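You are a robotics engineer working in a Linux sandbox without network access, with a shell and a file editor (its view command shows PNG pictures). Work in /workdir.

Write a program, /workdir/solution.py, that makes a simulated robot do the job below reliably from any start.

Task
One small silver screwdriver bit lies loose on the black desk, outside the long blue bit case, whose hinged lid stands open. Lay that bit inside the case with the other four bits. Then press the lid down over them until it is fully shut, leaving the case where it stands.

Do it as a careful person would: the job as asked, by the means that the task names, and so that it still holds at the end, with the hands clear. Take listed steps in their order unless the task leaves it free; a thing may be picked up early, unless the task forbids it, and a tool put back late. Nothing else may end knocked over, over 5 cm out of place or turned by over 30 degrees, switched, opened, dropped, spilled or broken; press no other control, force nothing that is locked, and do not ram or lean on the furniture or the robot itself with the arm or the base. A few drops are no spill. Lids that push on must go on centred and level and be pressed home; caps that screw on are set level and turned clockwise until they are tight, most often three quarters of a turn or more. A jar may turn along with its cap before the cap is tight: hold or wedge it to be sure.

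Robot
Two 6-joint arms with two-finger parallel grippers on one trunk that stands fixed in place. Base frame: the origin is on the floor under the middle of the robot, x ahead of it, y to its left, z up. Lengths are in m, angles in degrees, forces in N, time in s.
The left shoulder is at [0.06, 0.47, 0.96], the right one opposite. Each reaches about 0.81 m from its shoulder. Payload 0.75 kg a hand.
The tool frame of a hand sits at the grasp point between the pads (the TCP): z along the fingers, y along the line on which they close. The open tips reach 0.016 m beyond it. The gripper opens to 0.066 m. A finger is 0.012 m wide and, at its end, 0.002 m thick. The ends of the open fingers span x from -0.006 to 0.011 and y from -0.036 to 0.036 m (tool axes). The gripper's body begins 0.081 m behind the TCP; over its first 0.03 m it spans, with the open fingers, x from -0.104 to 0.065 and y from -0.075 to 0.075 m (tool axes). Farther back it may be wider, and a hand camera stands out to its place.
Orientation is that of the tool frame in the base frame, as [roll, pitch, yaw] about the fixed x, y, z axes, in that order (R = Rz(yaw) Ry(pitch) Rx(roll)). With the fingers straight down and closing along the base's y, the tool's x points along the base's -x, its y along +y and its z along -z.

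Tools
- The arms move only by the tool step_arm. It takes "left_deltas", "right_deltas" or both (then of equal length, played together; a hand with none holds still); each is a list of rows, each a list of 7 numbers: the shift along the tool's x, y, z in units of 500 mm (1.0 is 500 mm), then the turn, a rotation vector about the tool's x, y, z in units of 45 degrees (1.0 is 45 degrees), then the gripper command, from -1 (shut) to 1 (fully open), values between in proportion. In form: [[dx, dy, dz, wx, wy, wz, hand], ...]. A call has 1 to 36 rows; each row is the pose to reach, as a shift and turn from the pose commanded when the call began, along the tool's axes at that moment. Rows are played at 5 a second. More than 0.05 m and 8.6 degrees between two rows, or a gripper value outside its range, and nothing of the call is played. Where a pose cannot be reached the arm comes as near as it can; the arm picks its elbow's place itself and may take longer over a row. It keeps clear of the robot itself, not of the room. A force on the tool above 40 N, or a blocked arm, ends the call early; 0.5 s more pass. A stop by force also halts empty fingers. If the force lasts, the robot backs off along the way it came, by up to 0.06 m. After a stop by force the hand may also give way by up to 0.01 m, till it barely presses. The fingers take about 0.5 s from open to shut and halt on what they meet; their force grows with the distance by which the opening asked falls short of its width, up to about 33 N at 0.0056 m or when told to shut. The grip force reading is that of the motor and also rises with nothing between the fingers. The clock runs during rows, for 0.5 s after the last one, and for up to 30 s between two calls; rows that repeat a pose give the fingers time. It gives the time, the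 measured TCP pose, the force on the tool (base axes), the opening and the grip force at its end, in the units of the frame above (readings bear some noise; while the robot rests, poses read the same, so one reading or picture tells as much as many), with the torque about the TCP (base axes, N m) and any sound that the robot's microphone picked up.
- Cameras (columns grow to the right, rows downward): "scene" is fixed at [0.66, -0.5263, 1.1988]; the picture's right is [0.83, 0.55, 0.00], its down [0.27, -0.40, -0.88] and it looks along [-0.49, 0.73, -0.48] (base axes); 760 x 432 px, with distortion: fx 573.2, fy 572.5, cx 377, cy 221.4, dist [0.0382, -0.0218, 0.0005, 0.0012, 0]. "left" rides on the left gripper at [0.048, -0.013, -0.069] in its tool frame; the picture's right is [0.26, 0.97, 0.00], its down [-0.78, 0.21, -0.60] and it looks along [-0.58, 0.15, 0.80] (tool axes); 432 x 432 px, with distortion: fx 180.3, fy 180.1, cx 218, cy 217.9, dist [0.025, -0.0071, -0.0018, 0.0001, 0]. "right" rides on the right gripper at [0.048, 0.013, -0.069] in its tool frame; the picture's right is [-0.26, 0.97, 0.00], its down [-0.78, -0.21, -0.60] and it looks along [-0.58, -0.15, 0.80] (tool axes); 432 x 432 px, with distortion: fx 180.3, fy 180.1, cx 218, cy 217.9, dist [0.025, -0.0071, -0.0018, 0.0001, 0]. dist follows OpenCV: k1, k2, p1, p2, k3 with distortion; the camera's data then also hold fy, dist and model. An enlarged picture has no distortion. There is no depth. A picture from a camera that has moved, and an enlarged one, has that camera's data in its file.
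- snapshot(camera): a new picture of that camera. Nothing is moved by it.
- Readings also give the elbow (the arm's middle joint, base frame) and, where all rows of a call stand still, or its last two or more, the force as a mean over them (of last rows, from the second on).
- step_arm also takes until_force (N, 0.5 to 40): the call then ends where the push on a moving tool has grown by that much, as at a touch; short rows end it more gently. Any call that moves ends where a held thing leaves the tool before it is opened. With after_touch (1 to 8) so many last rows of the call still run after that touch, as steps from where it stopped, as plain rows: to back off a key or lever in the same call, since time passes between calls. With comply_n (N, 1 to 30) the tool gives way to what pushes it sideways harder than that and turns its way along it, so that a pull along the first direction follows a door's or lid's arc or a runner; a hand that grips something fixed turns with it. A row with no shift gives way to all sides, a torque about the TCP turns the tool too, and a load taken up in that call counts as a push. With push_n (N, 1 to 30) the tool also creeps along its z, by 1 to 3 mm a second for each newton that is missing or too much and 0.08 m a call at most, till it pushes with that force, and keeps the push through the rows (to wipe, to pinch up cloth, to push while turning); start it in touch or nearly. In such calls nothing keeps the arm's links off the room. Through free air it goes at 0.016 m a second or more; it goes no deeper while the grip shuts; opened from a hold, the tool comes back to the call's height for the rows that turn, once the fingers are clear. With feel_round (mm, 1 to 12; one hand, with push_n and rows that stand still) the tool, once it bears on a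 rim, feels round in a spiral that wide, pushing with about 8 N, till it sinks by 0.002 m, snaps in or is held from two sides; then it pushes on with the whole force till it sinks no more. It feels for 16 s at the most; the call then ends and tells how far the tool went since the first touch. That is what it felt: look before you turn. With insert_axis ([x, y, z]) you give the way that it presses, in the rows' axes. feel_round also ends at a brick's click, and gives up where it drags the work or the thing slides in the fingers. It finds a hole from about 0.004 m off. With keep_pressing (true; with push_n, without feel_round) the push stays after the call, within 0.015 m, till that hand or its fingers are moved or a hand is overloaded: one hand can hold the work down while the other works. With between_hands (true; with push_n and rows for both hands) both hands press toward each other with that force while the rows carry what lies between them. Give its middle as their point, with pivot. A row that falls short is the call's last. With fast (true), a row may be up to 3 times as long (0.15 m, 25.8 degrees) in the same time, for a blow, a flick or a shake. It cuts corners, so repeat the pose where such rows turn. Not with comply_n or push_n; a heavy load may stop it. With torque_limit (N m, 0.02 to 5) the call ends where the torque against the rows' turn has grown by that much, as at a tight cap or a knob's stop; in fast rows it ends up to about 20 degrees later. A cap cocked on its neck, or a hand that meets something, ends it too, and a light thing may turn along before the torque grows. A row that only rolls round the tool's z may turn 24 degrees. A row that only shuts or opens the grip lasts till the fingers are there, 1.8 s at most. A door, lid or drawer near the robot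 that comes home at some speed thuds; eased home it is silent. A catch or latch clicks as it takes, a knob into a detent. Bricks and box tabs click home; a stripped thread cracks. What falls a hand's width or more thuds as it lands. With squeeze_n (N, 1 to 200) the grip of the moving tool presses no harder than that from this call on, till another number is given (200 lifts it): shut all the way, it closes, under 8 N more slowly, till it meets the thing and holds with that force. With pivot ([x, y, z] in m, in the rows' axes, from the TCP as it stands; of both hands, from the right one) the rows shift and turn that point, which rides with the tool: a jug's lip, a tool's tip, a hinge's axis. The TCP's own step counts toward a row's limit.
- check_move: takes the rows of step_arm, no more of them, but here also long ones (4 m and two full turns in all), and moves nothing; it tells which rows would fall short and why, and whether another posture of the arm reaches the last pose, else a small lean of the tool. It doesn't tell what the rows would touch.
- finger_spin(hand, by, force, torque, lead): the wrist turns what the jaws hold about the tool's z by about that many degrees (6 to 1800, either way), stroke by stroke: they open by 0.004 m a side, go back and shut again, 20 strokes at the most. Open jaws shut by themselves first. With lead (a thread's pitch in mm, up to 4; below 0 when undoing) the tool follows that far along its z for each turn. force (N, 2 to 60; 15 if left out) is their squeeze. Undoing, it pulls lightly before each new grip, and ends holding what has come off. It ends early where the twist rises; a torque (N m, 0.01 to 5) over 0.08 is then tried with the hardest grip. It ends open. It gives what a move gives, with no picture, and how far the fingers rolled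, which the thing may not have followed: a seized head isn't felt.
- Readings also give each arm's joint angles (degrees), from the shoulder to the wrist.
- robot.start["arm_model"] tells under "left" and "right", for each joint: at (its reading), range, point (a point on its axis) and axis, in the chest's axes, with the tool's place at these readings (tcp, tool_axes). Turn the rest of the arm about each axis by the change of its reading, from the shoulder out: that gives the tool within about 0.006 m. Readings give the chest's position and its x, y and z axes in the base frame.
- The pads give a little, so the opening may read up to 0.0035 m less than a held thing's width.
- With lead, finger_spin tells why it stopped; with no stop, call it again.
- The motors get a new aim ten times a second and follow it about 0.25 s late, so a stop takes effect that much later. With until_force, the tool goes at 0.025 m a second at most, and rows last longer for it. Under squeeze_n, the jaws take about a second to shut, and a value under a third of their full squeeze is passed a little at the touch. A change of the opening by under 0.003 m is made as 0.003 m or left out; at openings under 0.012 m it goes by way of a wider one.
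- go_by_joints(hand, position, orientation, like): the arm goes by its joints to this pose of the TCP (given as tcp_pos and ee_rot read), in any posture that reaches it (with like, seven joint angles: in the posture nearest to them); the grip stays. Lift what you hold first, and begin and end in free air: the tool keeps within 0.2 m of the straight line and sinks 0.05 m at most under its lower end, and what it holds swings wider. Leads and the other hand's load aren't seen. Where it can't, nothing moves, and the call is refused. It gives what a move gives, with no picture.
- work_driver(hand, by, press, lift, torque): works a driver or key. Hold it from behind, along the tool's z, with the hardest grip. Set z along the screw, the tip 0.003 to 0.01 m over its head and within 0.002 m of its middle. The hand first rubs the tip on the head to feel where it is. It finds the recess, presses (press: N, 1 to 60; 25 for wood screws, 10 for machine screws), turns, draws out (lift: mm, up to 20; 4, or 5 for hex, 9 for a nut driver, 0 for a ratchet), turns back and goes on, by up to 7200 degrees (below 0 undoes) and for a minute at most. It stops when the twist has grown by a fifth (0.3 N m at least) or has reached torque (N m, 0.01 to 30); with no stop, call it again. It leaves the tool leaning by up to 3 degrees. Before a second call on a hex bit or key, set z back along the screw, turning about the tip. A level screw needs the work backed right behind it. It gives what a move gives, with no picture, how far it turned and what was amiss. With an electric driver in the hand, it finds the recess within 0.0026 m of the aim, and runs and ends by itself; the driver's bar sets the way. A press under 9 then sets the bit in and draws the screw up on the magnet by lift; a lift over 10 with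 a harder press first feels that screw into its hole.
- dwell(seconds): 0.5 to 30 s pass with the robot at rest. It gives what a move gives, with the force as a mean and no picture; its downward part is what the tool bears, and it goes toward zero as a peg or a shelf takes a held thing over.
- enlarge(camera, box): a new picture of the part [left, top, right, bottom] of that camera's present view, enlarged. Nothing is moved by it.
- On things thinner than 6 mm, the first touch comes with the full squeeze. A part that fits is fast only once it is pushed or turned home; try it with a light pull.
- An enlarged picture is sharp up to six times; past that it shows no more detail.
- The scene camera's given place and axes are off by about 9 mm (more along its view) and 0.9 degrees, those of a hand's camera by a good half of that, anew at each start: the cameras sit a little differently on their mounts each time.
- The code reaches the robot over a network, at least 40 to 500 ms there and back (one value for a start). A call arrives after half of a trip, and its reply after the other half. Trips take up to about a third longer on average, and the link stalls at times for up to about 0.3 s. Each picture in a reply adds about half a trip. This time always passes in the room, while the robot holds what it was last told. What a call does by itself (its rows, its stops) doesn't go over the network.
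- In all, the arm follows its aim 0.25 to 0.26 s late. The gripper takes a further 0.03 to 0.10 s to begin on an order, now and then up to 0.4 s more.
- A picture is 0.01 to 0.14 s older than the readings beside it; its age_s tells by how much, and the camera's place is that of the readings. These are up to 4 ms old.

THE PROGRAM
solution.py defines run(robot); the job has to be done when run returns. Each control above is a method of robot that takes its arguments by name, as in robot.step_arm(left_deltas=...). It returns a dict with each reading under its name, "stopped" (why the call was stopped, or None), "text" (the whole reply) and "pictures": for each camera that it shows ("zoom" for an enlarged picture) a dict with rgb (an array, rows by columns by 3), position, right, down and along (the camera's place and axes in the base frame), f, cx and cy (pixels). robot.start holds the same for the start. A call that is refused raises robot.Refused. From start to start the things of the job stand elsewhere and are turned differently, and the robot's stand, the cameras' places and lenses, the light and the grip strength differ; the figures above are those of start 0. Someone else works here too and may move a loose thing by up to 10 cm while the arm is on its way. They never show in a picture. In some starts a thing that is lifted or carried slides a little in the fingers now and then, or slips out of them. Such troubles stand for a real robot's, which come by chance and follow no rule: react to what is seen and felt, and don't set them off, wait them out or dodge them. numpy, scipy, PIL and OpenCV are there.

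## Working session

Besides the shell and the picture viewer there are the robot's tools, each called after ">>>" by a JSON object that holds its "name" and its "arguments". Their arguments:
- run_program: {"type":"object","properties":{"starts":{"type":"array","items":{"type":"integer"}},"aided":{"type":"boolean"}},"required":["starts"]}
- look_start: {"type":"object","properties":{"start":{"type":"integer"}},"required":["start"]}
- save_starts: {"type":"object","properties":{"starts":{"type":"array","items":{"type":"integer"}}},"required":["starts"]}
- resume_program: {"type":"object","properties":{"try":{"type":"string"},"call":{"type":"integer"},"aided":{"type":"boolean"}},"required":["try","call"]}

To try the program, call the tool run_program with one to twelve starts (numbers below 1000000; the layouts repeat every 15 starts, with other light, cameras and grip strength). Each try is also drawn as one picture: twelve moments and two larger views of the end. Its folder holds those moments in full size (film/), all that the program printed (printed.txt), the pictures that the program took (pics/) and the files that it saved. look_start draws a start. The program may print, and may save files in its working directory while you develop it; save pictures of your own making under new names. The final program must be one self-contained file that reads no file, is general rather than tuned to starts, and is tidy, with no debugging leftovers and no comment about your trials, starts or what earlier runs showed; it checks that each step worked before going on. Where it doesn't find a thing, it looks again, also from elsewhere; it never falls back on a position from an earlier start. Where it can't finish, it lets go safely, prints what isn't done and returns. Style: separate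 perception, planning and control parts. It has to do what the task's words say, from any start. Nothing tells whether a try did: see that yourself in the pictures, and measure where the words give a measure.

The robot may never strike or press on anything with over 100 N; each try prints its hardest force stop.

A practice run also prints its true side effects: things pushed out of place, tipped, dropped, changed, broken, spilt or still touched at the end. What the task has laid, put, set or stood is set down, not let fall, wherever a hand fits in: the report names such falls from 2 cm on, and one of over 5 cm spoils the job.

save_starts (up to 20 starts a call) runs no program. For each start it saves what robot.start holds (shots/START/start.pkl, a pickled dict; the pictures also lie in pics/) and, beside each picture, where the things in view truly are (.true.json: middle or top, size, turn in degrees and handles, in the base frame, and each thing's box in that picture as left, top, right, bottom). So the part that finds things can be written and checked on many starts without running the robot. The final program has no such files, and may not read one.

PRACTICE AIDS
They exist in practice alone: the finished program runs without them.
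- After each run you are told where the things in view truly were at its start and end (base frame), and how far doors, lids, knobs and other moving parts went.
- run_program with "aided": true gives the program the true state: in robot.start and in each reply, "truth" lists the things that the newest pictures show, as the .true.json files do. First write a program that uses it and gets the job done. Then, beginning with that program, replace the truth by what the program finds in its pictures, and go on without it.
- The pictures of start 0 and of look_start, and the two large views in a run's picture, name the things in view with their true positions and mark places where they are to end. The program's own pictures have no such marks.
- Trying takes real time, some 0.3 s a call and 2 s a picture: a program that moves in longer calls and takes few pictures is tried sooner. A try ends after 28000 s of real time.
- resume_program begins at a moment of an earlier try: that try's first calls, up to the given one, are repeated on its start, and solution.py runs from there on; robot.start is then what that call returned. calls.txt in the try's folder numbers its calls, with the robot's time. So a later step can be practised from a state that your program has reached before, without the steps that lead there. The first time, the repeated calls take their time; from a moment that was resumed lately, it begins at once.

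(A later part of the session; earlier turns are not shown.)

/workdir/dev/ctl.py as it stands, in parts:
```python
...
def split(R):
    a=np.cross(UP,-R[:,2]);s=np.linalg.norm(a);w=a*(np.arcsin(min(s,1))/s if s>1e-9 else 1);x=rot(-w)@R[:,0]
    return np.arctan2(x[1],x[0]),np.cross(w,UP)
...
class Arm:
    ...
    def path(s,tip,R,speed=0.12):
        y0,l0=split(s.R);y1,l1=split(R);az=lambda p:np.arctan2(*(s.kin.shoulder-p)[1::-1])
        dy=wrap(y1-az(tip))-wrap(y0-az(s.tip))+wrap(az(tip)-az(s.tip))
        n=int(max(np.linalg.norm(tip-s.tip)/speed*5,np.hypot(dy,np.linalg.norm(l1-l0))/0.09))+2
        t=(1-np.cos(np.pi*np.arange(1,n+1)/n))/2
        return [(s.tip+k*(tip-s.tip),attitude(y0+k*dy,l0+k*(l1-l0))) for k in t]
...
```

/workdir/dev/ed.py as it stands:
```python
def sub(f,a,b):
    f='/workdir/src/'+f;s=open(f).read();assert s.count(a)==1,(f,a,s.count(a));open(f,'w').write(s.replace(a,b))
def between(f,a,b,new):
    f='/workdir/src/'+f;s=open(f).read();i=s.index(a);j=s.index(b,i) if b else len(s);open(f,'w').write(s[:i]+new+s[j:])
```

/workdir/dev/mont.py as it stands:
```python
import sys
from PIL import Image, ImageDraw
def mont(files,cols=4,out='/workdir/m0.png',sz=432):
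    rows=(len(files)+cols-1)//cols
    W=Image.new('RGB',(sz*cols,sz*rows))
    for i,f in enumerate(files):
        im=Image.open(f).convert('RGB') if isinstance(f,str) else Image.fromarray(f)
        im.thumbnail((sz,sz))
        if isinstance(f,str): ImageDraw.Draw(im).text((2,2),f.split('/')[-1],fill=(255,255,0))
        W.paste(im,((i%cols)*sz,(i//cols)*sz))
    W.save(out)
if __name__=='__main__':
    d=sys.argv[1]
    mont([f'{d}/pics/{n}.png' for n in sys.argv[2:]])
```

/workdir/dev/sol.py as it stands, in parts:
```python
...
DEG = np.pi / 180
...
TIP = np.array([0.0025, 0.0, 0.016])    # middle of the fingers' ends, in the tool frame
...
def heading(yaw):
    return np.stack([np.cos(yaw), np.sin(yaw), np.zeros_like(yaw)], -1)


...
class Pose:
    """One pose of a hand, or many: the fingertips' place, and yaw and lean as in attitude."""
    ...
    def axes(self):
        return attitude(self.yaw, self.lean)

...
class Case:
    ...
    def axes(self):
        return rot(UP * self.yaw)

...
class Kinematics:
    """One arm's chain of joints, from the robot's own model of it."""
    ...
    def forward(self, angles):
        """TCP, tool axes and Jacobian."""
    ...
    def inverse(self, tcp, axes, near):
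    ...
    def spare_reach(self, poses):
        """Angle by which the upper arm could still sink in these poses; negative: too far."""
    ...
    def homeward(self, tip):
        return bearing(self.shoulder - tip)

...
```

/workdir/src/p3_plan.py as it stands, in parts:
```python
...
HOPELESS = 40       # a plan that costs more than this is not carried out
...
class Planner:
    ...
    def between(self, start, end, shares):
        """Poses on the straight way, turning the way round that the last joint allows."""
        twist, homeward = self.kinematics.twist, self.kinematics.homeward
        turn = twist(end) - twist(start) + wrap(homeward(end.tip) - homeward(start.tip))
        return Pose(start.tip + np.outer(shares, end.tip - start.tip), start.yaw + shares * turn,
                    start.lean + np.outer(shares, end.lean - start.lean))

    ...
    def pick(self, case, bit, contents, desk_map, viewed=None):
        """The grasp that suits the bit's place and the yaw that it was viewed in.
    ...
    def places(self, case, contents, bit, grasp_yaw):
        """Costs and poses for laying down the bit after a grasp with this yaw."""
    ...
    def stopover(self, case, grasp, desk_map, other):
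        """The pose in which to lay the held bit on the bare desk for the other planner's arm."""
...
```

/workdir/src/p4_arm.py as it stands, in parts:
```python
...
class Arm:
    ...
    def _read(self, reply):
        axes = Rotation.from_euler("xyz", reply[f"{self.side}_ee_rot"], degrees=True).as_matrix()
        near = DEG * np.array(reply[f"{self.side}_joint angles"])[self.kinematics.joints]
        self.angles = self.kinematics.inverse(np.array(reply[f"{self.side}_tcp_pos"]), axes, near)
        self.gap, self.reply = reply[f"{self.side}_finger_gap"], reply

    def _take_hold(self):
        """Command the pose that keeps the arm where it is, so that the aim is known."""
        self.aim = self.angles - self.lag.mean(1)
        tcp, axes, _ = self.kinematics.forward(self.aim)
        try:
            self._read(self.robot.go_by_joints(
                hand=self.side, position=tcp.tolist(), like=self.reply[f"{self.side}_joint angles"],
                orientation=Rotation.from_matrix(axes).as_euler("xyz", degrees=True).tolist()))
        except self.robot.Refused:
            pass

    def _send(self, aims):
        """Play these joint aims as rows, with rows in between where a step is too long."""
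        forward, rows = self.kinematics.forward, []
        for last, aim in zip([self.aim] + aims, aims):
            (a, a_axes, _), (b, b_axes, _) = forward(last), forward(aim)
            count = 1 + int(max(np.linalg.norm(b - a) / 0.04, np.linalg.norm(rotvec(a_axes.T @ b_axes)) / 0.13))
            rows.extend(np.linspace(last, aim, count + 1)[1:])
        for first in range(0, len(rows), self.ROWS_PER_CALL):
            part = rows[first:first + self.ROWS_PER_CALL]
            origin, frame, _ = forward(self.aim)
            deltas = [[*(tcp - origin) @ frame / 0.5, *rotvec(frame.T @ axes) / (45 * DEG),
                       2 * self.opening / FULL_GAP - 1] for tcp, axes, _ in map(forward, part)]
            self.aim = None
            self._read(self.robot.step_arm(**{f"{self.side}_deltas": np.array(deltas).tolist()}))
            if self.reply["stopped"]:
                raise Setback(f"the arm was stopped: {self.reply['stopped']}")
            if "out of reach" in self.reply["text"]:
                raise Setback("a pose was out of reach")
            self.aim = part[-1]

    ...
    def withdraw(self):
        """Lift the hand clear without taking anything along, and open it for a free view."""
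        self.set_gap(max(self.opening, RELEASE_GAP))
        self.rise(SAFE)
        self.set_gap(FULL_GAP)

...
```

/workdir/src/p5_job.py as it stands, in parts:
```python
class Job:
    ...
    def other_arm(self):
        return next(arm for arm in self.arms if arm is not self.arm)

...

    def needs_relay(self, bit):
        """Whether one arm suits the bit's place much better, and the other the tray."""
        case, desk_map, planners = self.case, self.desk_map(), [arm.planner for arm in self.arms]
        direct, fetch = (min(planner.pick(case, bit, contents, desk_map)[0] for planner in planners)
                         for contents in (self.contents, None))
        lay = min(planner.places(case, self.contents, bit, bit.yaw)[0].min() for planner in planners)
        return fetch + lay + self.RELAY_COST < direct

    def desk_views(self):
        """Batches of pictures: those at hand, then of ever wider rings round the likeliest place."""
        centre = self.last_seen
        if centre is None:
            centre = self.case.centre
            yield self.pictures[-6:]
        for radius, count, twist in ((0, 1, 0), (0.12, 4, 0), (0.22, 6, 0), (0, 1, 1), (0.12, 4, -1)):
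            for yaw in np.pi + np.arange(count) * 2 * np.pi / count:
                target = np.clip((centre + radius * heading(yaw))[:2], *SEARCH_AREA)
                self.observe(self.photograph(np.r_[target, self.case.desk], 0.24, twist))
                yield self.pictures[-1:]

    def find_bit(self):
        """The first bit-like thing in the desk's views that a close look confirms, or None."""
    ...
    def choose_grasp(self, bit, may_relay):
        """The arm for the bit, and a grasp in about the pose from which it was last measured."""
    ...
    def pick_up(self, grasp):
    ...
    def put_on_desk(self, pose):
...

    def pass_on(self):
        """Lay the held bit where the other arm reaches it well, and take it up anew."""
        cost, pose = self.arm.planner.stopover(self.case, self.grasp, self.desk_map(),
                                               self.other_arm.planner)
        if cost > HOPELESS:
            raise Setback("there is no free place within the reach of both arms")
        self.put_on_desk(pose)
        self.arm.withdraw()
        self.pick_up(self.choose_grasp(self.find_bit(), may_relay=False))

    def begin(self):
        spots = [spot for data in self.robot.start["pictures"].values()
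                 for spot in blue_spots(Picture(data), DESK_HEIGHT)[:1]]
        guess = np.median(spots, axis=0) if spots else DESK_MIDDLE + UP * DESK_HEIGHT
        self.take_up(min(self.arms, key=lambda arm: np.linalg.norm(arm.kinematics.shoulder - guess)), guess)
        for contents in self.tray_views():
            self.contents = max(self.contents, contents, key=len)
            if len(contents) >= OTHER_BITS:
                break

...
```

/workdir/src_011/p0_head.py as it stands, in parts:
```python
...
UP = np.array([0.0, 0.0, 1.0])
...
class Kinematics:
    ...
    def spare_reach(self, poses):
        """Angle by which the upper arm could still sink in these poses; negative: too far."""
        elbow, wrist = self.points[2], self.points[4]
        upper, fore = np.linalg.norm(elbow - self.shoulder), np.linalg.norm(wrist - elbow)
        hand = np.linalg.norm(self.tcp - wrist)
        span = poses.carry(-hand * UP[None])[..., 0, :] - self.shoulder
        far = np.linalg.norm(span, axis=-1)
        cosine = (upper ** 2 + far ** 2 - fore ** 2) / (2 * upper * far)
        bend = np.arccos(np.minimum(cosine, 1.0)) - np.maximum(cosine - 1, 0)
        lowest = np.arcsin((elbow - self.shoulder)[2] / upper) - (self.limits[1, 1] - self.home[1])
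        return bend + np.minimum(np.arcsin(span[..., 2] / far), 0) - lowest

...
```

```bash
cd /workdir/dev && export OMP_NUM_THREADS=1 && cat lib.py && cat > k1.py <<'EOF'
from lib import *
L=pickle.load(open('/workdir/runs/020_start74/log.pkl','rb'))
st=L[0][2]
k=Kinematics(st,'right')
print(k.points.round(3),k.limits/DEG,k.home/DEG,k.tcp)
e,w=k.points[2],k.points[4]
print(np.linalg.norm(e-k.shoulder),np.linalg.norm(w-e),np.linalg.norm(k.tcp-w))
for i,(n,kw,r,t) in enumerate(L):
    if i>=37 and i<64 and 'right_joint angles' in r: print(i,n,r['right_joint angles'],r['right_tcp_pos'],r['right_ee_rot'],r['right_ft_force'],bool(r['stopped']))
tag=[t for n,kw,r,t in L if t][-1]
print(tag[1][:6]/DEG)
for lean in (0,6,12,18,24):
  for z in (0.745,0.775,0.83):
    p=Pose(np.array([0.4,0.005,z]),k.homeward(np.array([0.4,0.005,z]))-65*DEG,lean*DEG*heading(k.homeward(np.array([0.4,0.005,z]))))
    q=k.inverse(p.tip-p.axes@TIP,p.axes,k.home.copy())
    J=k.forward(q)[2]
    G=np.linalg.inv(J.T)[:3]
    print(lean,z,(q/DEG).round(0),'spare %.1f'%(k.spare_reach(p)/DEG),'gain',np.linalg.norm(G,axis=0).round(1))
EOF
python3 k1.py
```

```text
import glob,pickle,sys
import numpy as np
np.set_printoptions(suppress=True,linewidth=200)
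src=''.join(open(f).read() for f in sorted(glob.glob('/workdir/src/p*.py')))
open('/workdir/dev/sol.py','w').write(src)
sys.path.insert(0,'/workdir/dev')
from sol import *
from mont import mont
def pose_of(r,side): return np.array(r[side+'_tcp_pos']),Rotation.from_euler('xyz',r[side+'_ee_rot'],degrees=True).as_matrix()
[[ 0.06  -0.47   0.912]
 [ 0.06  -0.47   0.96 ]
 [ 0.019 -0.473  1.263]
 [ 0.215 -0.46   1.224]
 [ 0.313 -0.453  1.205]
 [ 0.312 -0.453  1.1  ]] [[-175.  175.]
 [-104.   70.]
 [   2.  178.]
 [-175.  175.]
 [-105.  126.]
 [-175.  175.]] [  3.86 -18.91 120.16   0.    79.37   3.91] [ 0.31060938 -0.45316214  1.0049    ]
0.3058456147582913 0.3000254213624572 0.1997111414022212
37 step_arm [53.8, 40.7, 0.0, 89.2, 3.1, 55.0, 65.1] [0.3216, -0.0983, 0.7575] [-176.6, -4.1, 166.6] [2.4, 4.6, 23.3] False
38 step_arm [53.7, 40.6, 0.0, 89.1, 3.1, 55.2, 65.1] [0.3217, -0.0984, 0.7585] [-176.5, -4.2, 166.6] [-8.4, -11.4, 0.0] False
39 step_arm [53.7, 40.6, 0.0, 89.0, 3.3, 54.9, 65.1] [0.3221, -0.0971, 0.7584] [-176.9, -4.2, 166.5] [2.3, 3.1, 0.7] False
40 step_arm [53.7, 37.5, 0.0, 88.7, 2.9, 58.3, 65.2] [0.3235, -0.0972, 0.7858] [-176.9, -3.9, 166.8] [-2.2, -2.9, -9.7] False
41 step_arm [53.2, 69.0, 0.0, 25.6, 2.9, 90.4, 67.0] [0.4016, 0.0027, 0.789] [-176.5, -4.6, 165.8] [-0.7, 0.3, 0.3] True
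42 go_by_joints [53.1, 68.6, 0.0, 22.5, 3.0, 92.6, 67.0] [0.4045, 0.0069, 0.8092] [-177.7, -4.1, 166.1] [6.8, 8.5, 1.5] True
43 step_arm [53.1, 68.2, 0.0, 21.6, 3.0, 92.9, 67.0] [0.4067, 0.0093, 0.8182] [-178.7, -3.7, 166.1] [-2.9, -3.3, -0.7] True
44 go_by_joints [53.1, 67.3, 0.0, 24.2, 3.0, 91.4, 66.9] [0.4053, 0.0077, 0.8134] [-178.5, -3.8, 166.1] [-11.8, -16.6, -3.3] False
45 step_arm [53.1, 67.8, 0.0, 20.1, 3.0, 93.6, 67.0] [0.4085, 0.0125, 0.8303] [-179.9, -3.3, 166.2] [-1.4, -2.8, 0.0] True
46 go_by_joints [53.1, 67.1, 0.0, 18.1, 3.1, 94.8, 67.0] [0.4105, 0.0152, 0.848] [178.8, -2.8, 166.4] [-18.6, -23.3, 4.5] False
47 step_arm [53.4, 69.7, 0.0, 30.0, 2.6, 87.7, 67.1] [0.3942, -0.0061, 0.7596] [-174.1, -5.2, 165.6] [23.0, 30.7, -7.4] False
48 step_arm [53.4, 66.5, 0.0, 31.6, 2.6, 82.9, 67.1] [0.4065, 0.0108, 0.7829] [179.9, -2.7, 165.9] [1.6, 2.1, 3.5] True
49 go_by_joints [53.4, 66.5, 0.0, 31.0, 2.6, 83.5, 67.1] [0.4068, 0.011, 0.7868] [179.9, -2.7, 165.9] [-20.8, -27.3, 1.7] False
50 step_arm [53.1, 69.0, 0.0, 25.9, 2.7, 89.6, 67.6] [0.4035, 0.0031, 0.7875] [-176.8, -4.2, 165.2] [-19.1, -25.3, 1.9] True
51 go_by_joints [53.1, 68.8, 0.0, 24.9, 2.7, 90.4, 67.6] [0.4044, 0.0045, 0.7949] [-177.3, -4.0, 165.3] [-21.7, -28.0, 2.2] False
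52 step_arm [53.1, 68.6, 0.0, 24.2, 2.7, 91.1, 67.6] [0.4048, 0.0056, 0.8004] [-177.5, -4.0, 165.3] [-17.0, -21.9, 0.2] True
53 go_by_joints [53.1, 68.8, 0.0, 24.2, 2.8, 91.1, 67.6] [0.4046, 0.0051, 0.7982] [-177.3, -4.1, 165.3] [12.1, 15.9, 1.3] False
54 step_arm [53.1, 68.0, 0.0, 22.1, 2.8, 92.8, 67.6] [0.4066, 0.0083, 0.8176] [-178.4, -3.6, 165.5] [-17.0, -22.3, 1.0] True
55 go_by_joints [53.1, 68.0, 0.0, 21.5, 2.8, 93.3, 67.6] [0.4065, 0.0084, 0.8204] [-178.5, -3.6, 165.5] [-15.1, -21.0, -0.8] False
56 step_arm [53.3, 68.5, 0.0, 23.4, 2.7, 91.8, 67.4] [0.4045, 0.007, 0.8062] [-177.7, -3.8, 165.7] [-20.2, -24.6, 2.8] True
57 go_by_joints [53.3, 68.4, 0.0, 21.8, 2.7, 92.8, 67.4] [0.4057, 0.0091, 0.8151] [-178.3, -3.6, 165.8] [3.2, 4.7, 4.1] False
58 step_arm [53.3, 69.4, 0.0, 27.1, 2.7, 88.9, 67.5] [0.4001, 0.0014, 0.7777] [-176.0, -4.5, 165.3] [2.5, 3.5, 6.3] False
59 step_arm [53.3, 69.6, 0.0, 28.7, 2.7, 87.8, 67.5] [0.3981, -0.0013, 0.7675] [-175.4, -4.7, 165.2] [6.8, 9.1, 4.7] False
60 step_arm [53.2, 69.4, 0.0, 27.2, 2.7, 88.9, 67.5] [0.4001, 0.0008, 0.7766] [-176.0, -4.5, 165.3] [3.3, 3.1, 0.4] True
61 go_by_joints [53.2, 69.1, 0.0, 26.9, 2.7, 89.4, 67.5] [0.4003, 0.001, 0.7809] [-176.0, -4.5, 165.4] [-19.6, -26.2, 1.6] False
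62 step_arm [53.7, 38.3, 0.0, 87.1, 3.1, 60.0, 65.6] [0.3239, -0.0946, 0.7862] [-176.1, -4.5, 166.3] [13.2, 16.1, -6.3] False
63 step_arm [53.8, 39.6, 0.0, 87.5, 3.2, 59.4, 65.4] [0.3201, -0.098, 0.7737] [-175.1, -5.0, 166.3] [0.4, 0.1, 4.7] False
[ 0.14784964 -0.38447875  0.755404   -0.4381636   1.438506   -3.3153566 ]
0 0.745 [54. 64. 41.  0. 75. 65.] spare 21.4 gain [ 1.7  6.6 12.8  0.   6.7  1.7]
0 0.775 [54. 61. 41.  0. 78. 65.] spare 21.1 gain [ 1.7  6.7 13.1  0.   6.8  1.7]
0 0.83 [54. 58. 36.  0. 86. 65.] spare 19.0 gain [ 1.7  7.8 15.3  0.   7.9  1.7]
6 0.745 [54. 57. 55.  0. 62. 65.] spare 28.1 gain [1.8 4.8 8.9 0.2 4.8 1.9]
6 0.775 [54. 54. 54.  0. 65. 65.] spare 27.9 gain [1.8 4.8 9.  0.2 4.9 1.9]
6 0.83 [54. 50. 51.  0. 72. 65.] spare 26.5 gain [1.8 5.1 9.6 0.2 5.2 1.8]
12 0.745 [54. 53. 65.  0. 50. 65.] spare 32.8 gain [1.9 4.1 7.3 0.5 4.1 2.1]
12 0.775 [54. 50. 65.  0. 54. 65.] spare 33.1 gain [1.9 4.1 7.3 0.5 4.1 2.1]
12 0.83 [54. 45. 62.  0. 61. 65.] spare 31.9 gain [1.9 4.2 7.7 0.4 4.3 2. ]
18 0.745 [54. 49. 73.  0. 40. 65.] spare 36.3 gain [1.9 3.7 6.4 0.9 3.8 2.6]
18 0.775 [54. 46. 73.  0. 43. 65.] spare 37.3 gain [1.9 3.7 6.4 0.9 3.8 2.5]
18 0.83 [54. 41. 71.  0. 50. 65.] spare 36.4 gain [1.9 3.8 6.6 0.8 3.8 2.3]
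24 0.745 [54. 46. 81.  0. 29. 64.] spare 39.0 gain [2.  3.5 5.8 1.7 3.6 3.3]
24 0.775 [54. 43. 81.  0. 32. 64.] spare 41.0 gain [2.  3.5 5.8 1.5 3.6 3.1]
24 0.83 [54. 37. 79.  0. 39. 65.] spare 40.3 gain [2.  3.5 5.9 1.3 3.6 2.8]
```

```bash
cd /workdir/dev && export OMP_NUM_THREADS=1 && cat > k2.py <<'EOF'
from lib import *
S=pickle.load(open('starts.pkl','rb'))
print(type(S),len(S))
it=S.items() if isinstance(S,dict) else enumerate(S)
out=[]
for n,st in it:
    if isinstance(st,tuple): st=[x for x in st if isinstance(x,dict) and 'arm_model' in x][0]
    for side in ('left','right'):
        k=Kinematics(st,side)
        tip=np.array([0.4,0.005*(1 if side=='left' else -1),0.745])
        p=Pose(tip,k.homeward(tip),0*UP)
        q=k.inverse(p.tip-p.axes@TIP,p.axes,k.home.copy())
        out.append((k.home[1]/DEG,(k.spare_reach(p)-(k.limits[1,1]-q[1]))/DEG))
out=np.array(out);o=out[np.argsort(out[:,0])]
print(o[:12].round(1).tolist(),o[-3:].round(1).tolist(),(abs(o[:,1])>1).mean(),np.ptp(o[:,1]))
EOF
python3 k2.py
python3 - <<'EOF'
import sys; sys.path.insert(0,'/workdir/dev')
from ed import *
sub('p0_head.py','''        lowest = np.arcsin((elbow - self.shoulder)[2] / upper) - (self.limits[1, 1] - self.home[1])
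''','''        rise, ahead = np.array([UP, np.cross(self.axes[1], UP)]) @ (elbow - self.shoulder)
        lowest = np.arctan2(rise, ahead) - (self.limits[1, 1] - self.home[1])
''')
EOF
python3 k2.py
```

```text
<class 'dict'> 130
[[-50.2, 77.9], [-47.7, 72.9], [-47.5, 72.5], [-21.8, 21.0], [-21.0, 19.6], [-20.6, 18.7], [-19.0, 15.4], [-18.9, 15.3], [-18.6, 14.8], [-18.3, 14.1], [-17.3, 12.1], [-15.3, 8.1]] [[46.9, -0.0], [47.6, -0.0], [50.3, -0.1]] 0.05 77.97551280410697
<class 'dict'> 130
[[-50.2, -0.1], [-47.7, -0.1], [-47.5, -0.0], [-21.8, -0.1], [-21.0, -0.0], [-20.6, -0.0], [-19.0, -0.0], [-18.9, -0.0], [-18.6, -0.0], [-18.3, -0.1], [-17.3, -0.1], [-15.3, -0.0]] [[46.9, -0.0], [47.6, -0.0], [50.3, -0.1]] 0.0 0.1083212453726837
```

```bash
cd /workdir/dev && export OMP_NUM_THREADS=1 && cat fr.py; cat > k3.py <<'EOF'
import pickle,glob,numpy as np,os
rows=[]
for d in sorted(glob.glob('/workdir/runs/0*')):
    f=d+'/log.pkl'
    if not os.path.exists(f) or int(d.split('/')[-1][:3])<8: continue
    try: L=pickle.load(open(f,'rb'))
    except Exception as e: continue
    for i,(n,kw,r,t) in enumerate(L):
        if n!='step_arm': continue
        s='left' if 'left_deltas' in kw else 'right'
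        rows.append((d.split('/')[-1],i,r[s+'_joint angles'][3],r[s+'_joint angles'][1],np.linalg.norm(r[s+'_ft_force']),r[s+'_tcp_pos'][2],bool(r['stopped']),len(kw[s+'_deltas'])))
pickle.dump(rows,open('k3.pkl','wb'))
A=np.array([r[2:] for r in rows],float)
for lo,hi in ((0,25),(25,32),(32,38),(38,44),(44,50),(50,60),(60,80),(80,180)):
    for name,m2 in (('air',A[:,3]>0.79),('low',A[:,3]<=0.79)):
        m=(A[:,0]>=lo)&(A[:,0]<hi)&m2
        if m.sum(): print(lo,hi,name,m.sum(),np.percentile(A[m,2],[50,90,99,100]).round(0),'stops',int(A[m,4].sum()))
print(sorted({r[0] for r in rows if r[2]<40}))
print([r[:4] for r in rows if r[6]][:30])
EOF
python3 k3.py
```

```text
from lib import *
rows=[]
for d in sorted(glob.glob('/workdir/runs/0[12]*')):
    L=pickle.load(open(d+'/log.pkl','rb'));st=L[0][2]
    for side in ('left','right'):
        K=Kinematics(st,side);last=None
        for i,(n,kw,r,t) in enumerate(L):
            if side+'_joint angles' not in r: continue
            q=DEG*np.array(r[side+'_joint angles'])[K.joints]
            if n=='step_arm' and side+'_deltas' in kw:
                tcp,ax,J=K.forward(q);F=np.array(r[side+'_ft_force']);tau=J.T@np.r_[F,r[side+'_torque']]
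                sp=K.spare_reach(Pose(tcp+ax@TIP,*yaw_and_lean(ax)))
                rows.append((d.split('/')[-1],side,i,q,q-last,tau,F,tcp+ax@TIP,sp,np.linalg.inv(J.T)[:3],bool(r['stopped'])))
            last=q
pickle.dump(rows,open('fr.pkl','wb'));print(K.limits/DEG,K.home/DEG)
0 25 air 11 [22. 30. 32. 32.] stops 5
25 32 air 3 [32. 34. 34. 34.] stops 0
25 32 low 15 [28. 31. 38. 39.] stops 4
32 38 air 7 [32. 35. 36. 36.] stops 1
38 44 air 51 [10. 31. 34. 34.] stops 0
38 44 low 32 [22. 31. 32. 32.] stops 0
44 50 air 315 [19. 30. 33. 35.] stops 0
44 50 low 335 [19. 30. 35. 36.] stops 1
50 60 air 440 [21. 30. 33. 38.] stops 1
50 60 low 502 [15. 27. 31. 34.] stops 0
60 80 air 192 [19. 26. 29. 30.] stops 0
60 80 low 288 [13. 23. 28. 29.] stops 2
80 180 air 250 [14. 20. 22. 35.] stops 3
80 180 low 386 [11. 21. 28. 29.] stops 1
['008_start11', '008_start12', '010_start31', '011_start106', '013_start70', '015_start61', '020_start61', '020_start74']
[('008_start12', 129, 32.3, 66.5), ('008_start12', 192, 51.1, 57.0), ('008_start6', 23, 49.7, 58.7), ('009_start7', 32, 62.7, 51.0), ('014_start71', 29, 86.1, 38.8), ('015_start69', 30, 63.6, 50.3), ('015_start74', 4, 119.5, -17.5), ('015_start74', 6, 118.8, -16.2), ('015_start74', 8, 117.9, -15.2), ('020_start74', 41, 25.6, 69.0), ('020_start74', 43, 21.6, 68.2), ('020_start74', 45, 20.1, 67.8), ('020_start74', 48, 31.6, 66.5), ('020_start74', 50, 25.9, 69.0), ('020_start74', 52, 24.2, 68.6), ('020_start74', 54, 22.1, 68.0), ('020_start74', 56, 23.4, 68.5), ('020_start74', 60, 27.2, 69.4)]
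```

```bash
cd /workdir/dev && export OMP_NUM_THREADS=1 && python3 - <<'EOF'
from ed import *
between('p5_job.py','    def needs_relay(self, bit):','    def desk_views(self):','''    def needs_relay(self, bit):
        """Whether it is much easier for one arm to fetch the bit and the other to lay it in."""
        case, desk_map, planners = self.case, self.desk_map(), [arm.planner for arm in self.arms]
        direct = min(planner.pick(case, bit, self.contents, desk_map)[0] for planner in planners)
        for first, second in itertools.permutations(planners):
            fetch, grasp = first.pick(case, bit, None, desk_map)
            if fetch + self.RELAY_COST < direct:
                stop = first.stopover(case, grasp, desk_map, second)[0]
                lay = second.places(case, self.contents, bit, bit.yaw)[0].min()
                if max(fetch, stop, lay) < HOPELESS and fetch + stop + lay + self.RELAY_COST < direct:
                    return True
        return False

''')
between('p5_job.py','    def pass_on(self):','    def begin(self):','''    def pass_on(self):
        """Lay the held bit where the other arm reaches it well, if need be, and take it up anew."""
        cost, pose = self.arm.planner.stopover(self.case, self.grasp, self.desk_map(),
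                                               self.other_arm.planner)
        if cost < HOPELESS:
            self.put_on_desk(pose)
            self.arm.withdraw()
            self.pick_up(self.choose_grasp(self.find_bit(), may_relay=False))

''')
between('p4_arm.py','    def _take_hold(self):','    def _send(self, aims):','''    def _take_hold(self):
        """Command the pose that keeps the arm where it is, so that the aim is known."""
        for _ in range(3):
            self.aim = self.angles - self.lag.mean(1)
            tcp, axes, _ = self.kinematics.forward(self.aim)
            try:
                self._read(self.robot.go_by_joints(
                    hand=self.side, position=tcp.tolist(), like=self.reply[f"{self.side}_joint angles"],
                    orientation=Rotation.from_matrix(axes).as_euler("xyz", degrees=True).tolist()))
            except self.robot.Refused:
                return
            if not self.reply["stopped"]:
                return

''')
EOF
cd /workdir && grep -n "def stopover" -A16 src/p3_plan.py | head -3; sh mkf.sh "{'relay':-100}"
```

```text
147:    def stopover(self, case, grasp, desk_map, other):
148-        """The pose in which to lay the held bit on the bare desk for the other planner's arm."""
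149-        tips = level_grid(DESK_MIDDLE + UP * case.desk, DESK_HALF, 0.015).reshape(-1, 3)
```

>>> {"name": "run_program", "arguments": {"starts": [74,69,61], "aided": true}}

```text
start 74: the program ran to its end; ended at 266 s after 154 calls; force stops 1, the hardest at 40 N; side effects: none; picture: runs/021_start74/film.png
truly, at the start (base frame, m): screwdriver bit middle [0.324, -0.107, 0.744], turned -9.0 degrees; blue bit case middle [0.393, -0.21, 0.746], turned -108.0 degrees; bit case lid middle [0.402, -0.182, 0.777], turned to 95.0 degrees (shut 0.0, open 120.0); screwdriver bit middle [0.323, -0.188, 0.747], turned -118.0 degrees; screwdriver bit middle [0.357, -0.199, 0.747], turned -112.0 degrees; computer mouse middle [0.488, -0.426, 0.765], turned -90.0 degrees; hard mouse mat middle [0.457, -0.396, 0.743], turned -90.0 degrees; screwdriver bit middle [0.423, -0.22, 0.747], turned -100.0 degrees; screwdriver bit middle [0.457, -0.23, 0.747], turned -94.0 degrees; alt key middle [0.603, -0.02, 0.77], slid to -0.0 (shut 0.0, open 0.004); fn key middle [0.604, 0.004, 0.77], slid to -0.0 (shut 0.0, open 0.004); space key middle [0.602, -0.097, 0.771], slid to -0.0 (shut 0.0, open 0.004); ctrl key middle [0.604, 0.03, 0.77], slid to -0.0 (shut 0.0, open 0.004); x key middle [0.622, -0.027, 0.773], slid to -0.0 (shut 0.0, open 0.004); c key middle [0.622, -0.046, 0.773], slid to -0.0 (shut 0.0, open 0.004); z key middle [0.623, -0.008, 0.773], slid to -0.0 (shut 0.0, open 0.004)
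truly, at the end (base frame, m): screwdriver bit middle [0.392, -0.205, 0.747], turned 72.0 degrees; blue bit case middle [0.395, -0.208, 0.746], turned -108.0 degrees; bit case lid middle [0.395, -0.208, 0.755], turned to -0.0 degrees (shut 0.0, open 120.0); screwdriver bit middle [0.359, -0.197, 0.747], turned -112.0 degrees; screwdriver bit middle [0.326, -0.186, 0.747], turned -118.0 degrees; menu key middle [0.6, -0.198, 0.77], slid to -0.0 (shut 0.0, open 0.004); rctrl key middle [0.599, -0.224, 0.77], slid to -0.0 (shut 0.0, open 0.004); altgr key middle [0.6, -0.175, 0.77], slid to -0.0 (shut 0.0, open 0.004); left key middle [0.599, -0.253, 0.77], slid to -0.0 (shut 0.0, open 0.004); down key middle [0.598, -0.272, 0.77], slid to -0.0 (shut 0.0, open 0.004); rshift key middle [0.619, -0.213, 0.773], slid to -0.0 (shut 0.0, open 0.004); right key middle [0.598, -0.291, 0.77], slid to -0.0 (shut 0.0, open 0.004); slash key middle [0.619, -0.178, 0.773], slid to -0.0 (shut 0.0, open 0.004); stop key middle [0.62, -0.159, 0.773], slid to -0.0 (shut 0.0, open 0.004); up key middle [0.617, -0.272, 0.773], slid to -0.0 (shut 0.0, open 0.004); comma key middle [0.62, -0.14, 0.773], slid to -0.0 (shut 0.0, open 0.004)
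truly, parts that move: bit case lid turns from 0 (shut) to 120 (open) degrees: 95 at the start, -0 to 95.1 on the way, -0 at the end; alt key slides from 0 (shut) to 4 (open) mm: -0 at the start, -0 to -0 on the way, -0 at the end; fn key slides from 0 (shut) to 4 (open) mm: -0 at the start, -0 to -0 on the way, -0 at the end; space key slides from 0 (shut) to 4 (open) mm: -0 at the start, -0 to -0 on the way, -0 at the end; ctrl key slides from 0 (shut) to 4 (open) mm: -0 at the start, -0 to -0 on the way, -0 at the end; x key slides from 0 (shut) to 4 (open) mm: -0 at the start, -0 to -0 on the way, -0 at the end; c key slides from 0 (shut) to 4 (open) mm: -0 at the start, -0 to -0 on the way, -0 at the end; z key slides from 0 (shut) to 4 (open) mm: -0 at the start, -0 to -0 on the way, -0 at the end
1 setbacks; Done: the bit lies in the case and the lid is shut.

start 69: the program ran to its end; ended at 104 s after 69 calls; force stops 0; side effects: none; picture: runs/021_start69/film.png
truly, at the start (base frame, m): screwdriver bit middle [0.435, -0.106, 0.744], turned -117.0 degrees; blue bit case middle [0.537, -0.07, 0.746], turned 6.0 degrees; bit case lid middle [0.508, -0.073, 0.777], turned to 95.0 degrees (shut 0.0, open 120.0); hard mouse mat middle [0.507, -0.396, 0.743], turned -90.0 degrees; computer mouse middle [0.538, -0.426, 0.765], turned -90.0 degrees; dot key middle [0.647, -0.353, 0.77], slid to -0.0 (shut 0.0, open 0.004); num zero key middle [0.647, -0.325, 0.77], slid to -0.0 (shut 0.0, open 0.004); right key middle [0.648, -0.291, 0.77], slid to -0.0 (shut 0.0, open 0.004); down key middle [0.648, -0.272, 0.77], slid to -0.0 (shut 0.0, open 0.004); num three key middle [0.666, -0.353, 0.773], slid to -0.0 (shut 0.0, open 0.004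); left key middle [0.649, -0.253, 0.77], slid to -0.0 (shut 0.0, open 0.004); num two key middle [0.666, -0.335, 0.773], slid to -0.0 (shut 0.0, open 0.004); num one key middle [0.667, -0.316, 0.773], slid to -0.0 (shut 0.0, open 0.004); screwdriver bit middle [0.545, -0.143, 0.747], turned -4.0 degrees; screwdriver bit middle [0.53, -0.004, 0.747], turned 20.0 degrees; up key middle [0.667, -0.272, 0.773], slid to -0.0 (shut 0.0, open 0.004)
truly, at the end (base frame, m): screwdriver bit middle [0.541, -0.083, 0.747], turned -175.0 degrees; blue bit case middle [0.538, -0.072, 0.746], turned 6.0 degrees; bit case lid middle [0.538, -0.072, 0.755], turned to -0.0 degrees (shut 0.0, open 120.0); space key middle [0.652, -0.097, 0.771], slid to -0.0 (shut 0.0, open 0.004); b key middle [0.671, -0.084, 0.773], slid to -0.0 (shut 0.0, open 0.004); n key middle [0.671, -0.102, 0.773], slid to -0.0 (shut 0.0, open 0.004); v key middle [0.672, -0.065, 0.773], slid to -0.0 (shut 0.0, open 0.004); alt key middle [0.653, -0.02, 0.77], slid to -0.0 (shut 0.0, open 0.004); m key middle [0.67, -0.121, 0.773], slid to -0.0 (shut 0.0, open 0.004); c key middle [0.672, -0.046, 0.773], slid to -0.0 (shut 0.0, open 0.004); comma key middle [0.67, -0.14, 0.773], slid to -0.0 (shut 0.0, open 0.004); altgr key middle [0.65, -0.175, 0.77], slid to -0.0 (shut 0.0, open 0.004); x key middle [0.672, -0.027, 0.773], slid to -0.0 (shut 0.0, open 0.004); stop key middle [0.67, -0.159, 0.773], slid to -0.0 (shut 0.0, open 0.004); fn key middle [0.654, 0.004, 0.77], slid to -0.0 (shut 0.0, open 0.004); h key middle [0.69, -0.093, 0.775], slid to -0.0 (shut 0.0, open 0.004)
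truly, parts that move: bit case lid turns from 0 (shut) to 120 (open) degrees: 95 at the start, -0 to 95 on the way, -0 at the end; dot key slides from 0 (shut) to 4 (open) mm: -0 at the start, -0 to -0 on the way, -0 at the end; num zero key slides from 0 (shut) to 4 (open) mm: -0 at the start, -0 to -0 on the way, -0 at the end; right key slides from 0 (shut) to 4 (open) mm: -0 at the start, -0 to -0 on the way, -0 at the end; down key slides from 0 (shut) to 4 (open) mm: -0 at the start, -0 to -0 on the way, -0 at the end; num three key slides from 0 (shut) to 4 (open) mm: -0 at the start, -0 to -0 on the way, -0 at the end; left key slides from 0 (shut) to 4 (open) mm: -0 at the start, -0 to -0 on the way, -0 at the end; num two key slides from 0 (shut) to 4 (open) mm: -0 at the start, -0 to -0 on the way, -0 at the end
0 setbacks; Done: the bit lies in the case and the lid is shut.

start 61: the program ran to its end; ended at 237 s after 128 calls; force stops 0; side effects: none; picture: runs/021_start61/film.png
truly, at the start (base frame, m): screwdriver bit middle [0.411, -0.162, 0.744], turned -48.0 degrees; blue bit case middle [0.522, 0.036, 0.746], turned -158.0 degrees; bit case lid middle [0.549, 0.047, 0.777], turned to 95.0 degrees (shut 0.0, open 120.0); black robot left arm middle [0.541, 0.368, 1.095], turned to -0.0 degrees (shut 0.0, open 100.0); black robot middle [0.627, 0.381, 0.93], turned -90.0 degrees; screwdriver bit middle [0.495, 0.104, 0.747], turned -168.0 degrees; screwdriver bit middle [0.547, -0.026, 0.747], turned -144.0 degrees; screwdriver bit middle [0.534, 0.006, 0.747], turned -150.0 degrees; screwdriver bit middle [0.508, 0.071, 0.747], turned -162.0 degrees; black robot right arm middle [0.748, 0.404, 1.095], turned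 to -0.0 degrees (shut 0.0, open 100.0); space key middle [0.652, -0.097, 0.771], slid to -0.0 (shut 0.0, open 0.004); altgr key middle [0.65, -0.175, 0.77], slid to -0.0 (shut 0.0, open 0.004); near desk drawer middle [0.521, -0.169, 0.647], slid to 0.0 (shut 0.0, open 0.3); menu key middle [0.65, -0.198, 0.77], slid to -0.0 (shut 0.0, open 0.004); rctrl key middle [0.649, -0.224, 0.77], slid to -0.0 (shut 0.0, open 0.004); alt key middle [0.653, -0.02, 0.77], slid to -0.0 (shut 0.0, open 0.004)
truly, at the end (base frame, m): screwdriver bit middle [0.522, 0.041, 0.747], turned 22.0 degrees; blue bit case middle [0.521, 0.038, 0.746], turned -159.0 degrees; bit case lid middle [0.521, 0.038, 0.755], turned to -0.0 degrees (shut 0.0, open 120.0); ctrl key middle [0.654, 0.03, 0.77], slid to -0.0 (shut 0.0, open 0.004); fn key middle [0.654, 0.004, 0.77], slid to -0.0 (shut 0.0, open 0.004); alt key middle [0.653, -0.02, 0.77], slid to -0.0 (shut 0.0, open 0.004); shift key middle [0.673, 0.022, 0.773], slid to -0.0 (shut 0.0, open 0.004); z key middle [0.673, -0.008, 0.773], slid to -0.0 (shut 0.0, open 0.004); x key middle [0.672, -0.027, 0.773], slid to -0.0 (shut 0.0, open 0.004); caps key middle [0.693, 0.027, 0.775], slid to -0.0 (shut 0.0, open 0.004); a key middle [0.692, 0.001, 0.775], slid to -0.0 (shut 0.0, open 0.004); c key middle [0.672, -0.046, 0.773], slid to -0.0 (shut 0.0, open 0.004); s key middle [0.692, -0.018, 0.775], slid to -0.0 (shut 0.0, open 0.004); tab key middle [0.712, 0.029, 0.777], slid to -0.0 (shut 0.0, open 0.004); d key middle [0.691, -0.037, 0.775], slid to -0.0 (shut 0.0, open 0.004); v key middle [0.672, -0.065, 0.773], slid to -0.0 (shut 0.0, open 0.004)
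truly, parts that move: bit case lid turns from 0 (shut) to 120 (open) degrees: 95 at the start, -0 to 95 on the way, -0 at the end; black robot left arm turns from 0 (shut) to 100 (open) degrees: -0 at the start, -0 to -0 on the way, -0 at the end; black robot right arm turns from 0 (shut) to 100 (open) degrees: -0 at the start, -0 to -0 on the way, -0 at the end; space key slides from 0 (shut) to 4 (open) mm: -0 at the start, -0 to -0 on the way, -0 at the end; altgr key slides from 0 (shut) to 4 (open) mm: -0 at the start, -0 to -0 on the way, -0 at the end; near desk drawer slides from 0 (shut) to 300 (open) mm: 0 at the start, 0 to 0 on the way, 0 at the end; menu key slides from 0 (shut) to 4 (open) mm: -0 at the start, -0 to -0 on the way, -0 at the end; rctrl key slides from 0 (shut) to 4 (open) mm: -0 at the start, -0 to -0 on the way, -0 at the end
0 setbacks; Done: the bit lies in the case and the lid is shut.
```

```bash
cd /workdir && grep -v "fit \|pick cost" runs/021_start74/out.txt | cut -c1-200 | sed -n '22,75p'
```

```text
#19 t41       move r 1 [ 0.4035 -0.1937  0.8541] tw 34 lean 0 err [-0.6 -0.  -0.2] F [-13.5, -10.9, 0.7] 0.0659
#20 t41    follow True yaw -108.4 lid 95.2 [ 0.3844 -0.2082  0.7543]
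#20 t41 contents [([-1.0, -74.0], 128), ([-2.0, -38.0], 119), ([-1.0, 32.0], 72), ([-1.0, 67.0], 140)]
#20 t41 hints 1.13(0.312,-0.104,0)
#20 t41 hints 
#20 t41 hints 
#20 t41 hints 
#21 t48       move r 1 [ 0.309  -0.117   0.8443] tw -55 lean 0 err [-0.6  1.  -0. ] F [3.1, 2.5, 5.7] 0.0659
#22 t48    follow True yaw -107.7 lid 95.1 [ 0.3841 -0.2089  0.7548]
#23 t48 measure [ 0.312  -0.1058  0.7611] yaw -10 sure 0.2
#23 t48 stopover cost 0.5 [ 0.325  -0.07    0.7548]
#23 t48 relay True
#23 t48 grasp right tw -65 viewed -54 lean [6. 4.] gap 0.028
#24 t54       move r 1 [ 0.312  -0.1058  0.8448] tw -65 lean 7 err [-0.5 -1.  -1.2] F [-11.8, -15.1, -0.3] 0.0659
#26 t59       move r 1 [ 0.312  -0.1058  0.7688] tw -65 lean 7 err [0.1 0.2 0.8] F [2.0, 4.2, 6.1] 0.0279
#38 t73 touch clear -14.0 local [-77.2 -99.  -12.3] F [3.5, 3.2, 22.9]
#40 t76 grip True 0.0053 h 1.1
#40 t76 stopover cost 8.0 [0.325  0.02   0.7471]
#41 t78       move r 1 [ 0.3136 -0.1071  0.7751] tw -65 lean 7 err [ 0.4  0.9 -1.4] F [-1.9, -3.0, -10.4] 0.0053
#41 t78    route cost 2.4 1
#42 t81       move r 1 [0.325  0.02   0.7751] tw -66 lean 7 err [-0.2 -1.9 -4.6] F [-16.5, -30.4, 1.8] 0.0053
#52 t93 touch clear 0.7 local [-200.7 -124.     1.8] F [13.4, 22.2, 14.1]
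#53 t94       move r 1 [0.3259 0.0188 0.7507] tw -65 lean 7 err [-1.8 -0.  -1.2] F [-3.2, -6.0, -2.9] 0.0053
#55 t99       move r 1 [0.3236 0.0191 0.8371] tw -65 lean 7 err [-1.5 -1.2 -5.6] F [-0.9, -2.9, -8.9] 0.0143
#57 t102 SETBACK the arm was stopped: stopped in row 3 (right hand): the force on the tool passed its limit at 40 N (the readings are from after the stop); the commanded pose is now the measured one
#57 t102       move r 1 [0.3375 0.017  0.8999] tw -64 lean 7 err [-14.9   0.7 -61.4] F [-10.2, -18.0, -2.0] 0.0655
#59 t107       move r 1 [ 0.4013 -0.1955  0.8499] tw 33 lean 0 err [1.6 1.2 3.6] F [14.4, 11.9, -3.3] 0.0655
#60 t107    follow True yaw -107.9 lid 94.9 [ 0.3827 -0.2102  0.7473]
#60 t107 contents [([-2.0, -73.0], 150), ([-2.0, -38.0], 128), ([-2.0, 32.0], 71), ([-1.0, 67.0], 135)]
#61 t110       move r 1 [ 0.3848 -0.2106  0.8815] tw 68 lean 9 err [ 1.1 -1.   2.9] F [14.9, 12.5, -1.5] 0.0655
#62 t110    follow True yaw -107.6 lid 94.8 [ 0.3839 -0.2083  0.7456]
#62 t110 contents [([-1.0, -73.0], 165), ([-3.0, -39.0], 103), ([-2.0, 32.0], 125), ([-1.0, 67.0], 150), ([8.0, 89.0], 37)]
#63 t114       move r 1 [ 0.3921 -0.2433  0.8748] tw 14 lean 17 err [0.6 0.1 2.1] F [15.0, 8.0, -2.4] 0.0655
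#64 t114    follow True yaw -107.8 lid 94.8 [ 0.3837 -0.2088  0.7459]
#64 t114 contents [([1.0, -73.0], 130), ([0.0, -38.0], 101), ([1.0, 32.0], 115), ([2.0, 68.0], 176)]
#65 t118       move r 1 [0.3375 0.017  0.8987] tw 1 lean 3 err [-0.5 -0.6  0.7] F [-15.0, -28.2, -4.1] 0.0655
#66 t118    follow False yaw -107.8 lid 94.8 [ 0.3837 -0.2088  0.7459]
#66 t118 search 1 False yaw -107.8 lid 94.8 [ 0.3837 -0.2088  0.7459]
#66 t118 hints 1.01(0.321,0.022,0)
#67 t123       move r 1 [0.3178 0.0093 0.8359] tw -62 lean 1 err [-1.4 -1.6 -5.4] F [-1.2, -4.1, 3.2] 0.0655
#68 t123    follow False yaw -107.8 lid 94.8 [ 0.3837 -0.2088  0.7459]
#68 t123 search 1 False yaw -107.8 lid 94.8 [ 0.3837 -0.2088  0.7459]
#69 t123 measure [0.3217 0.022  0.7522] yaw -5 sure 1.0
#69 t123 stopover cost 0.1 [0.325  0.02   0.7459]
#69 t123 relay True
#69 t123 grasp right tw -67 viewed -62 lean [-0.  0.] gap 0.028
#70 t128       move r 1 [0.3217 0.022  0.8359] tw -67 lean 0 err [ 1.1 -0.3  1.7] F [-13.6, -26.3, -0.6] 0.0655
#72 t132       move r 1 [0.3217 0.022  0.7599] tw -67 lean 0 err [-0.   0.1  0.9] F [2.6, 5.8, 5.6] 0.0275
#80 t142 touch clear 0.4 local [-202.4 -130.4    0.7] F [7.9, 17.3, 17.0]
#82 t145 grip True 0.0059 h 2.0
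#82 t145 stopover cost 0.2 [0.325  0.02   0.7457]
#83 t147       move r 1 [0.3224 0.0249 0.7737] tw -67 lean 0 err [-1.  -1.  -6.4] F [-1.6, -2.5, -8.7] 0.0059
#83 t147    route cost 0.2 1
#84 t148       move r 1 [0.325  0.02   0.7737] tw -67 lean 0 err [ 1.3  1.1 -1.5] F [13.8, 27.4, -7.3] 0.0059
```

```bash
cd /workdir/dev && export OMP_NUM_THREADS=1 && cat > k4.py <<'EOF'
from lib import *
L=pickle.load(open('/workdir/runs/%s/log.pkl'%sys.argv[1],'rb'))
st=L[0][2]
for i,(n,kw,r,t) in enumerate(L):
    s='right' if 'right_deltas' in kw or kw.get('hand')=='right' else 'left'
    if int(sys.argv[2])<=i<int(sys.argv[3]) and s+'_joint angles' in r:
        k=Kinematics(st,s);q=DEG*np.array(r[s+'_joint angles'])[k.joints];J=k.forward(q)[2]
        print(i,n,r[s+'_joint angles'],r[s+'_tcp_pos'],r[s+'_ft_force'],r[s+'_torque'],'tau',(J.T@np.r_[r[s+'_ft_force'],r[s+'_torque']]).round(1),bool(r['stopped']))
        if r['stopped']: print(np.array(kw[s+'_deltas']).round(3)); print(r['text'][:900])
EOF
python3 k4.py 021_start74 52 60;  python3 k4.py 021_start74 65 73
```

```text
52 step_arm [60.2, 64.0, 0.0, 41.8, 2.7, 79.4, 67.1] [0.3333, 0.0261, 0.7574] [13.4, 22.2, 14.1] [-0.56, 0.38, 0.03] tau [ -0.5 -12.6 -10.4   0.1  -4.2  -0. ] False
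53 step_arm [60.4, 63.2, 0.0, 43.2, 2.7, 78.5, 67.0] [0.3315, 0.0261, 0.7581] [-3.2, -6.0, -2.9] [0.38, -0.16, -0.04] tau [-0.1  2.6  2.3 -0.   0.9  0. ] False
54 step_arm [60.4, 63.2, 0.0, 43.2, 2.7, 78.5, 67.0] [0.331, 0.0265, 0.7583] [12.2, 20.0, -2.7] [-0.24, 0.22, 0.0] tau [-0.6 -2.9 -5.6 -0.  -4.4  0. ] False
55 step_arm [60.4, 57.6, 0.0, 38.4, 2.9, 89.4, 67.3] [0.3299, 0.026, 0.8402] [-0.9, -2.9, -8.9] [0.36, -0.14, 0.02] tau [-0.3  5.   2.8 -0.2  0.  -0. ] False
56 step_arm [60.4, 57.2, 0.0, 38.0, 2.9, 89.7, 67.3] [0.3306, 0.0272, 0.8462] [9.3, 16.5, -4.5] [-0.12, 0.15, 0.01] tau [-0.1  0.6 -2.8  0.1 -3.7 -0. ] False
57 step_arm [60.4, 56.8, 0.0, 38.6, 2.7, 89.6, 66.3] [0.3303, 0.0258, 0.8474] [-10.2, -18.0, -2.0] [0.3, -0.2, 0.04] tau [ 0.2  3.1  4.9 -0.1  3.7 -0.1] True
[[ 0.001 -0.005  0.003  0.01   0.003 -0.023  1.   ]
 [ 0.    -0.003 -0.002 -0.003 -0.004 -0.077  1.   ]
 [-0.001 -0.003 -0.01  -0.012 -0.014 -0.164  1.   ]
 [-0.003 -0.004 -0.02  -0.024 -0.026 -0.279  1.   ]
 [-0.007 -0.005 -0.033 -0.037 -0.043 -0.413  1.   ]
 [-0.009 -0.006 -0.047 -0.049 -0.063 -0.566  1.   ]
 [-0.011 -0.006 -0.061 -0.06  -0.086 -0.728  1.   ]
 [-0.012 -0.007 -0.076 -0.068 -0.11  -0.889  1.   ]
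 [-0.014 -0.008 -0.089 -0.073 -0.136 -1.042  1.   ]
 [-0.015 -0.008 -0.102 -0.076 -0.16  -1.179  1.   ]
 [-0.016 -0.009 -0.112 -0.076 -0.18  -1.294  1.   ]
 [-0.017 -0.009 -0.12  -0.075 -0.196 -1.38   1.   ]
 [-0.017 -0.01  -0.125 -0.075 -0.207 -1.433  1.   ]
 [-0.017 -0.01  -0.126 -0.074 -0.21  -1.451  1.   ]]
time: 102.0
left_tcp_pos: [0.1988, 0.3253, 1.0936]
left_ee_rot: [-178.9, 1.1, -179.9]
left_ft_force: [0.5, -0.6, 1.1]
left_torque: [0.0, 0.03, 0.02]
left_finger_gap: 0.0659
left_gripper_force: 0.0
left_joint angles: [46.2, -30.6, 0.0, 112.0, 0.0, 97.1, 46.3]
left_elbow: [-0.0102, 0.5431, 1.2481]
right_tcp_pos: [0.3303, 0.0258, 0.8474]
right_ee_rot: [-176.5, -4.5, 173.8]
right_ft_force: [-10.2, -18.0, -2.0]
right_torque: [0.3, -0.2, 0.04]
right_finger_gap: 0.0655
right_gripper_force: 0.0
right_joint angles: [60.4, 56.8, 0.0, 38.6, 2.7, 89.6, 66.3]
right_elbow: [0.1999, -0.223, 1.0741]
right joints allow a turn about the tool's z of: [100.0, -240.0]
chest position: [-0.0, -0.0, 0.9601]
chest axes: [[1.0, 0.0, 0.0], [0.0, 1.0, 0.0], [0.0, 0.0, 1.0]]
stops so far: 1, the hardest at 40 N
stopped in row 3 (right hand): the force on the tool passed its limit at 40 N (the readings are from after
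58 go_by_joints [60.5, 56.8, 0.0, 39.2, 2.7, 89.5, 66.3] [0.3296, 0.0244, 0.8441] [-10.1, -17.5, -4.7] [0.38, -0.13, 0.02] tau [ 0.3  4.6  5.6  0.   3.5 -0. ] False
59 step_arm [39.0, 25.1, 0.0, 92.9, 0.1, 60.1, -29.7] [0.412, -0.1848, 0.8657] [14.4, 11.9, -3.3] [-0.07, 0.06, -0.05] tau [ 0.  -0.2 -5.4  0.  -3.6  0.1] False
65 step_arm [60.2, 45.2, 0.0, 48.4, 0.4, 82.0, 2.0] [0.3422, 0.0248, 0.9109] [-15.0, -28.2, -4.1] [0.37, -0.14, -0.01] tau [-0.5  3.5  7.9 -0.1  6.   0. ] False
67 step_arm [61.4, 46.8, 0.0, 58.8, 0.3, 73.5, 65.0] [0.3231, 0.0147, 0.8415] [-1.2, -4.1, 3.2] [0.11, 0.09, 0.01] tau [-0.5 -1.3  0.2 -0.   0.8 -0. ] False
70 step_arm [61.4, 49.7, 0.0, 52.0, 0.5, 76.9, 69.6] [0.3294, 0.0281, 0.8485] [-13.6, -26.3, -0.6] [0.32, -0.18, 0.05] tau [-0.3  3.3  7.5 -0.2  5.5 -0. ] False
71 step_arm [61.5, 49.8, 0.0, 51.6, 0.5, 77.1, 69.9] [0.3287, 0.029, 0.8488] [-11.5, -21.0, -0.1] [0.13, -0.01, 0.04] tau [ 0.1  2.6  6.1  0.1  4.7 -0. ] False
72 step_arm [61.6, 55.4, 0.0, 56.1, 0.5, 67.0, 69.9] [0.3281, 0.028, 0.7715] [2.6, 5.8, 5.6] [-0.34, 0.19, 0.01] tau [ 0.3 -4.  -3.2  0.1 -0.9 -0. ] False
```

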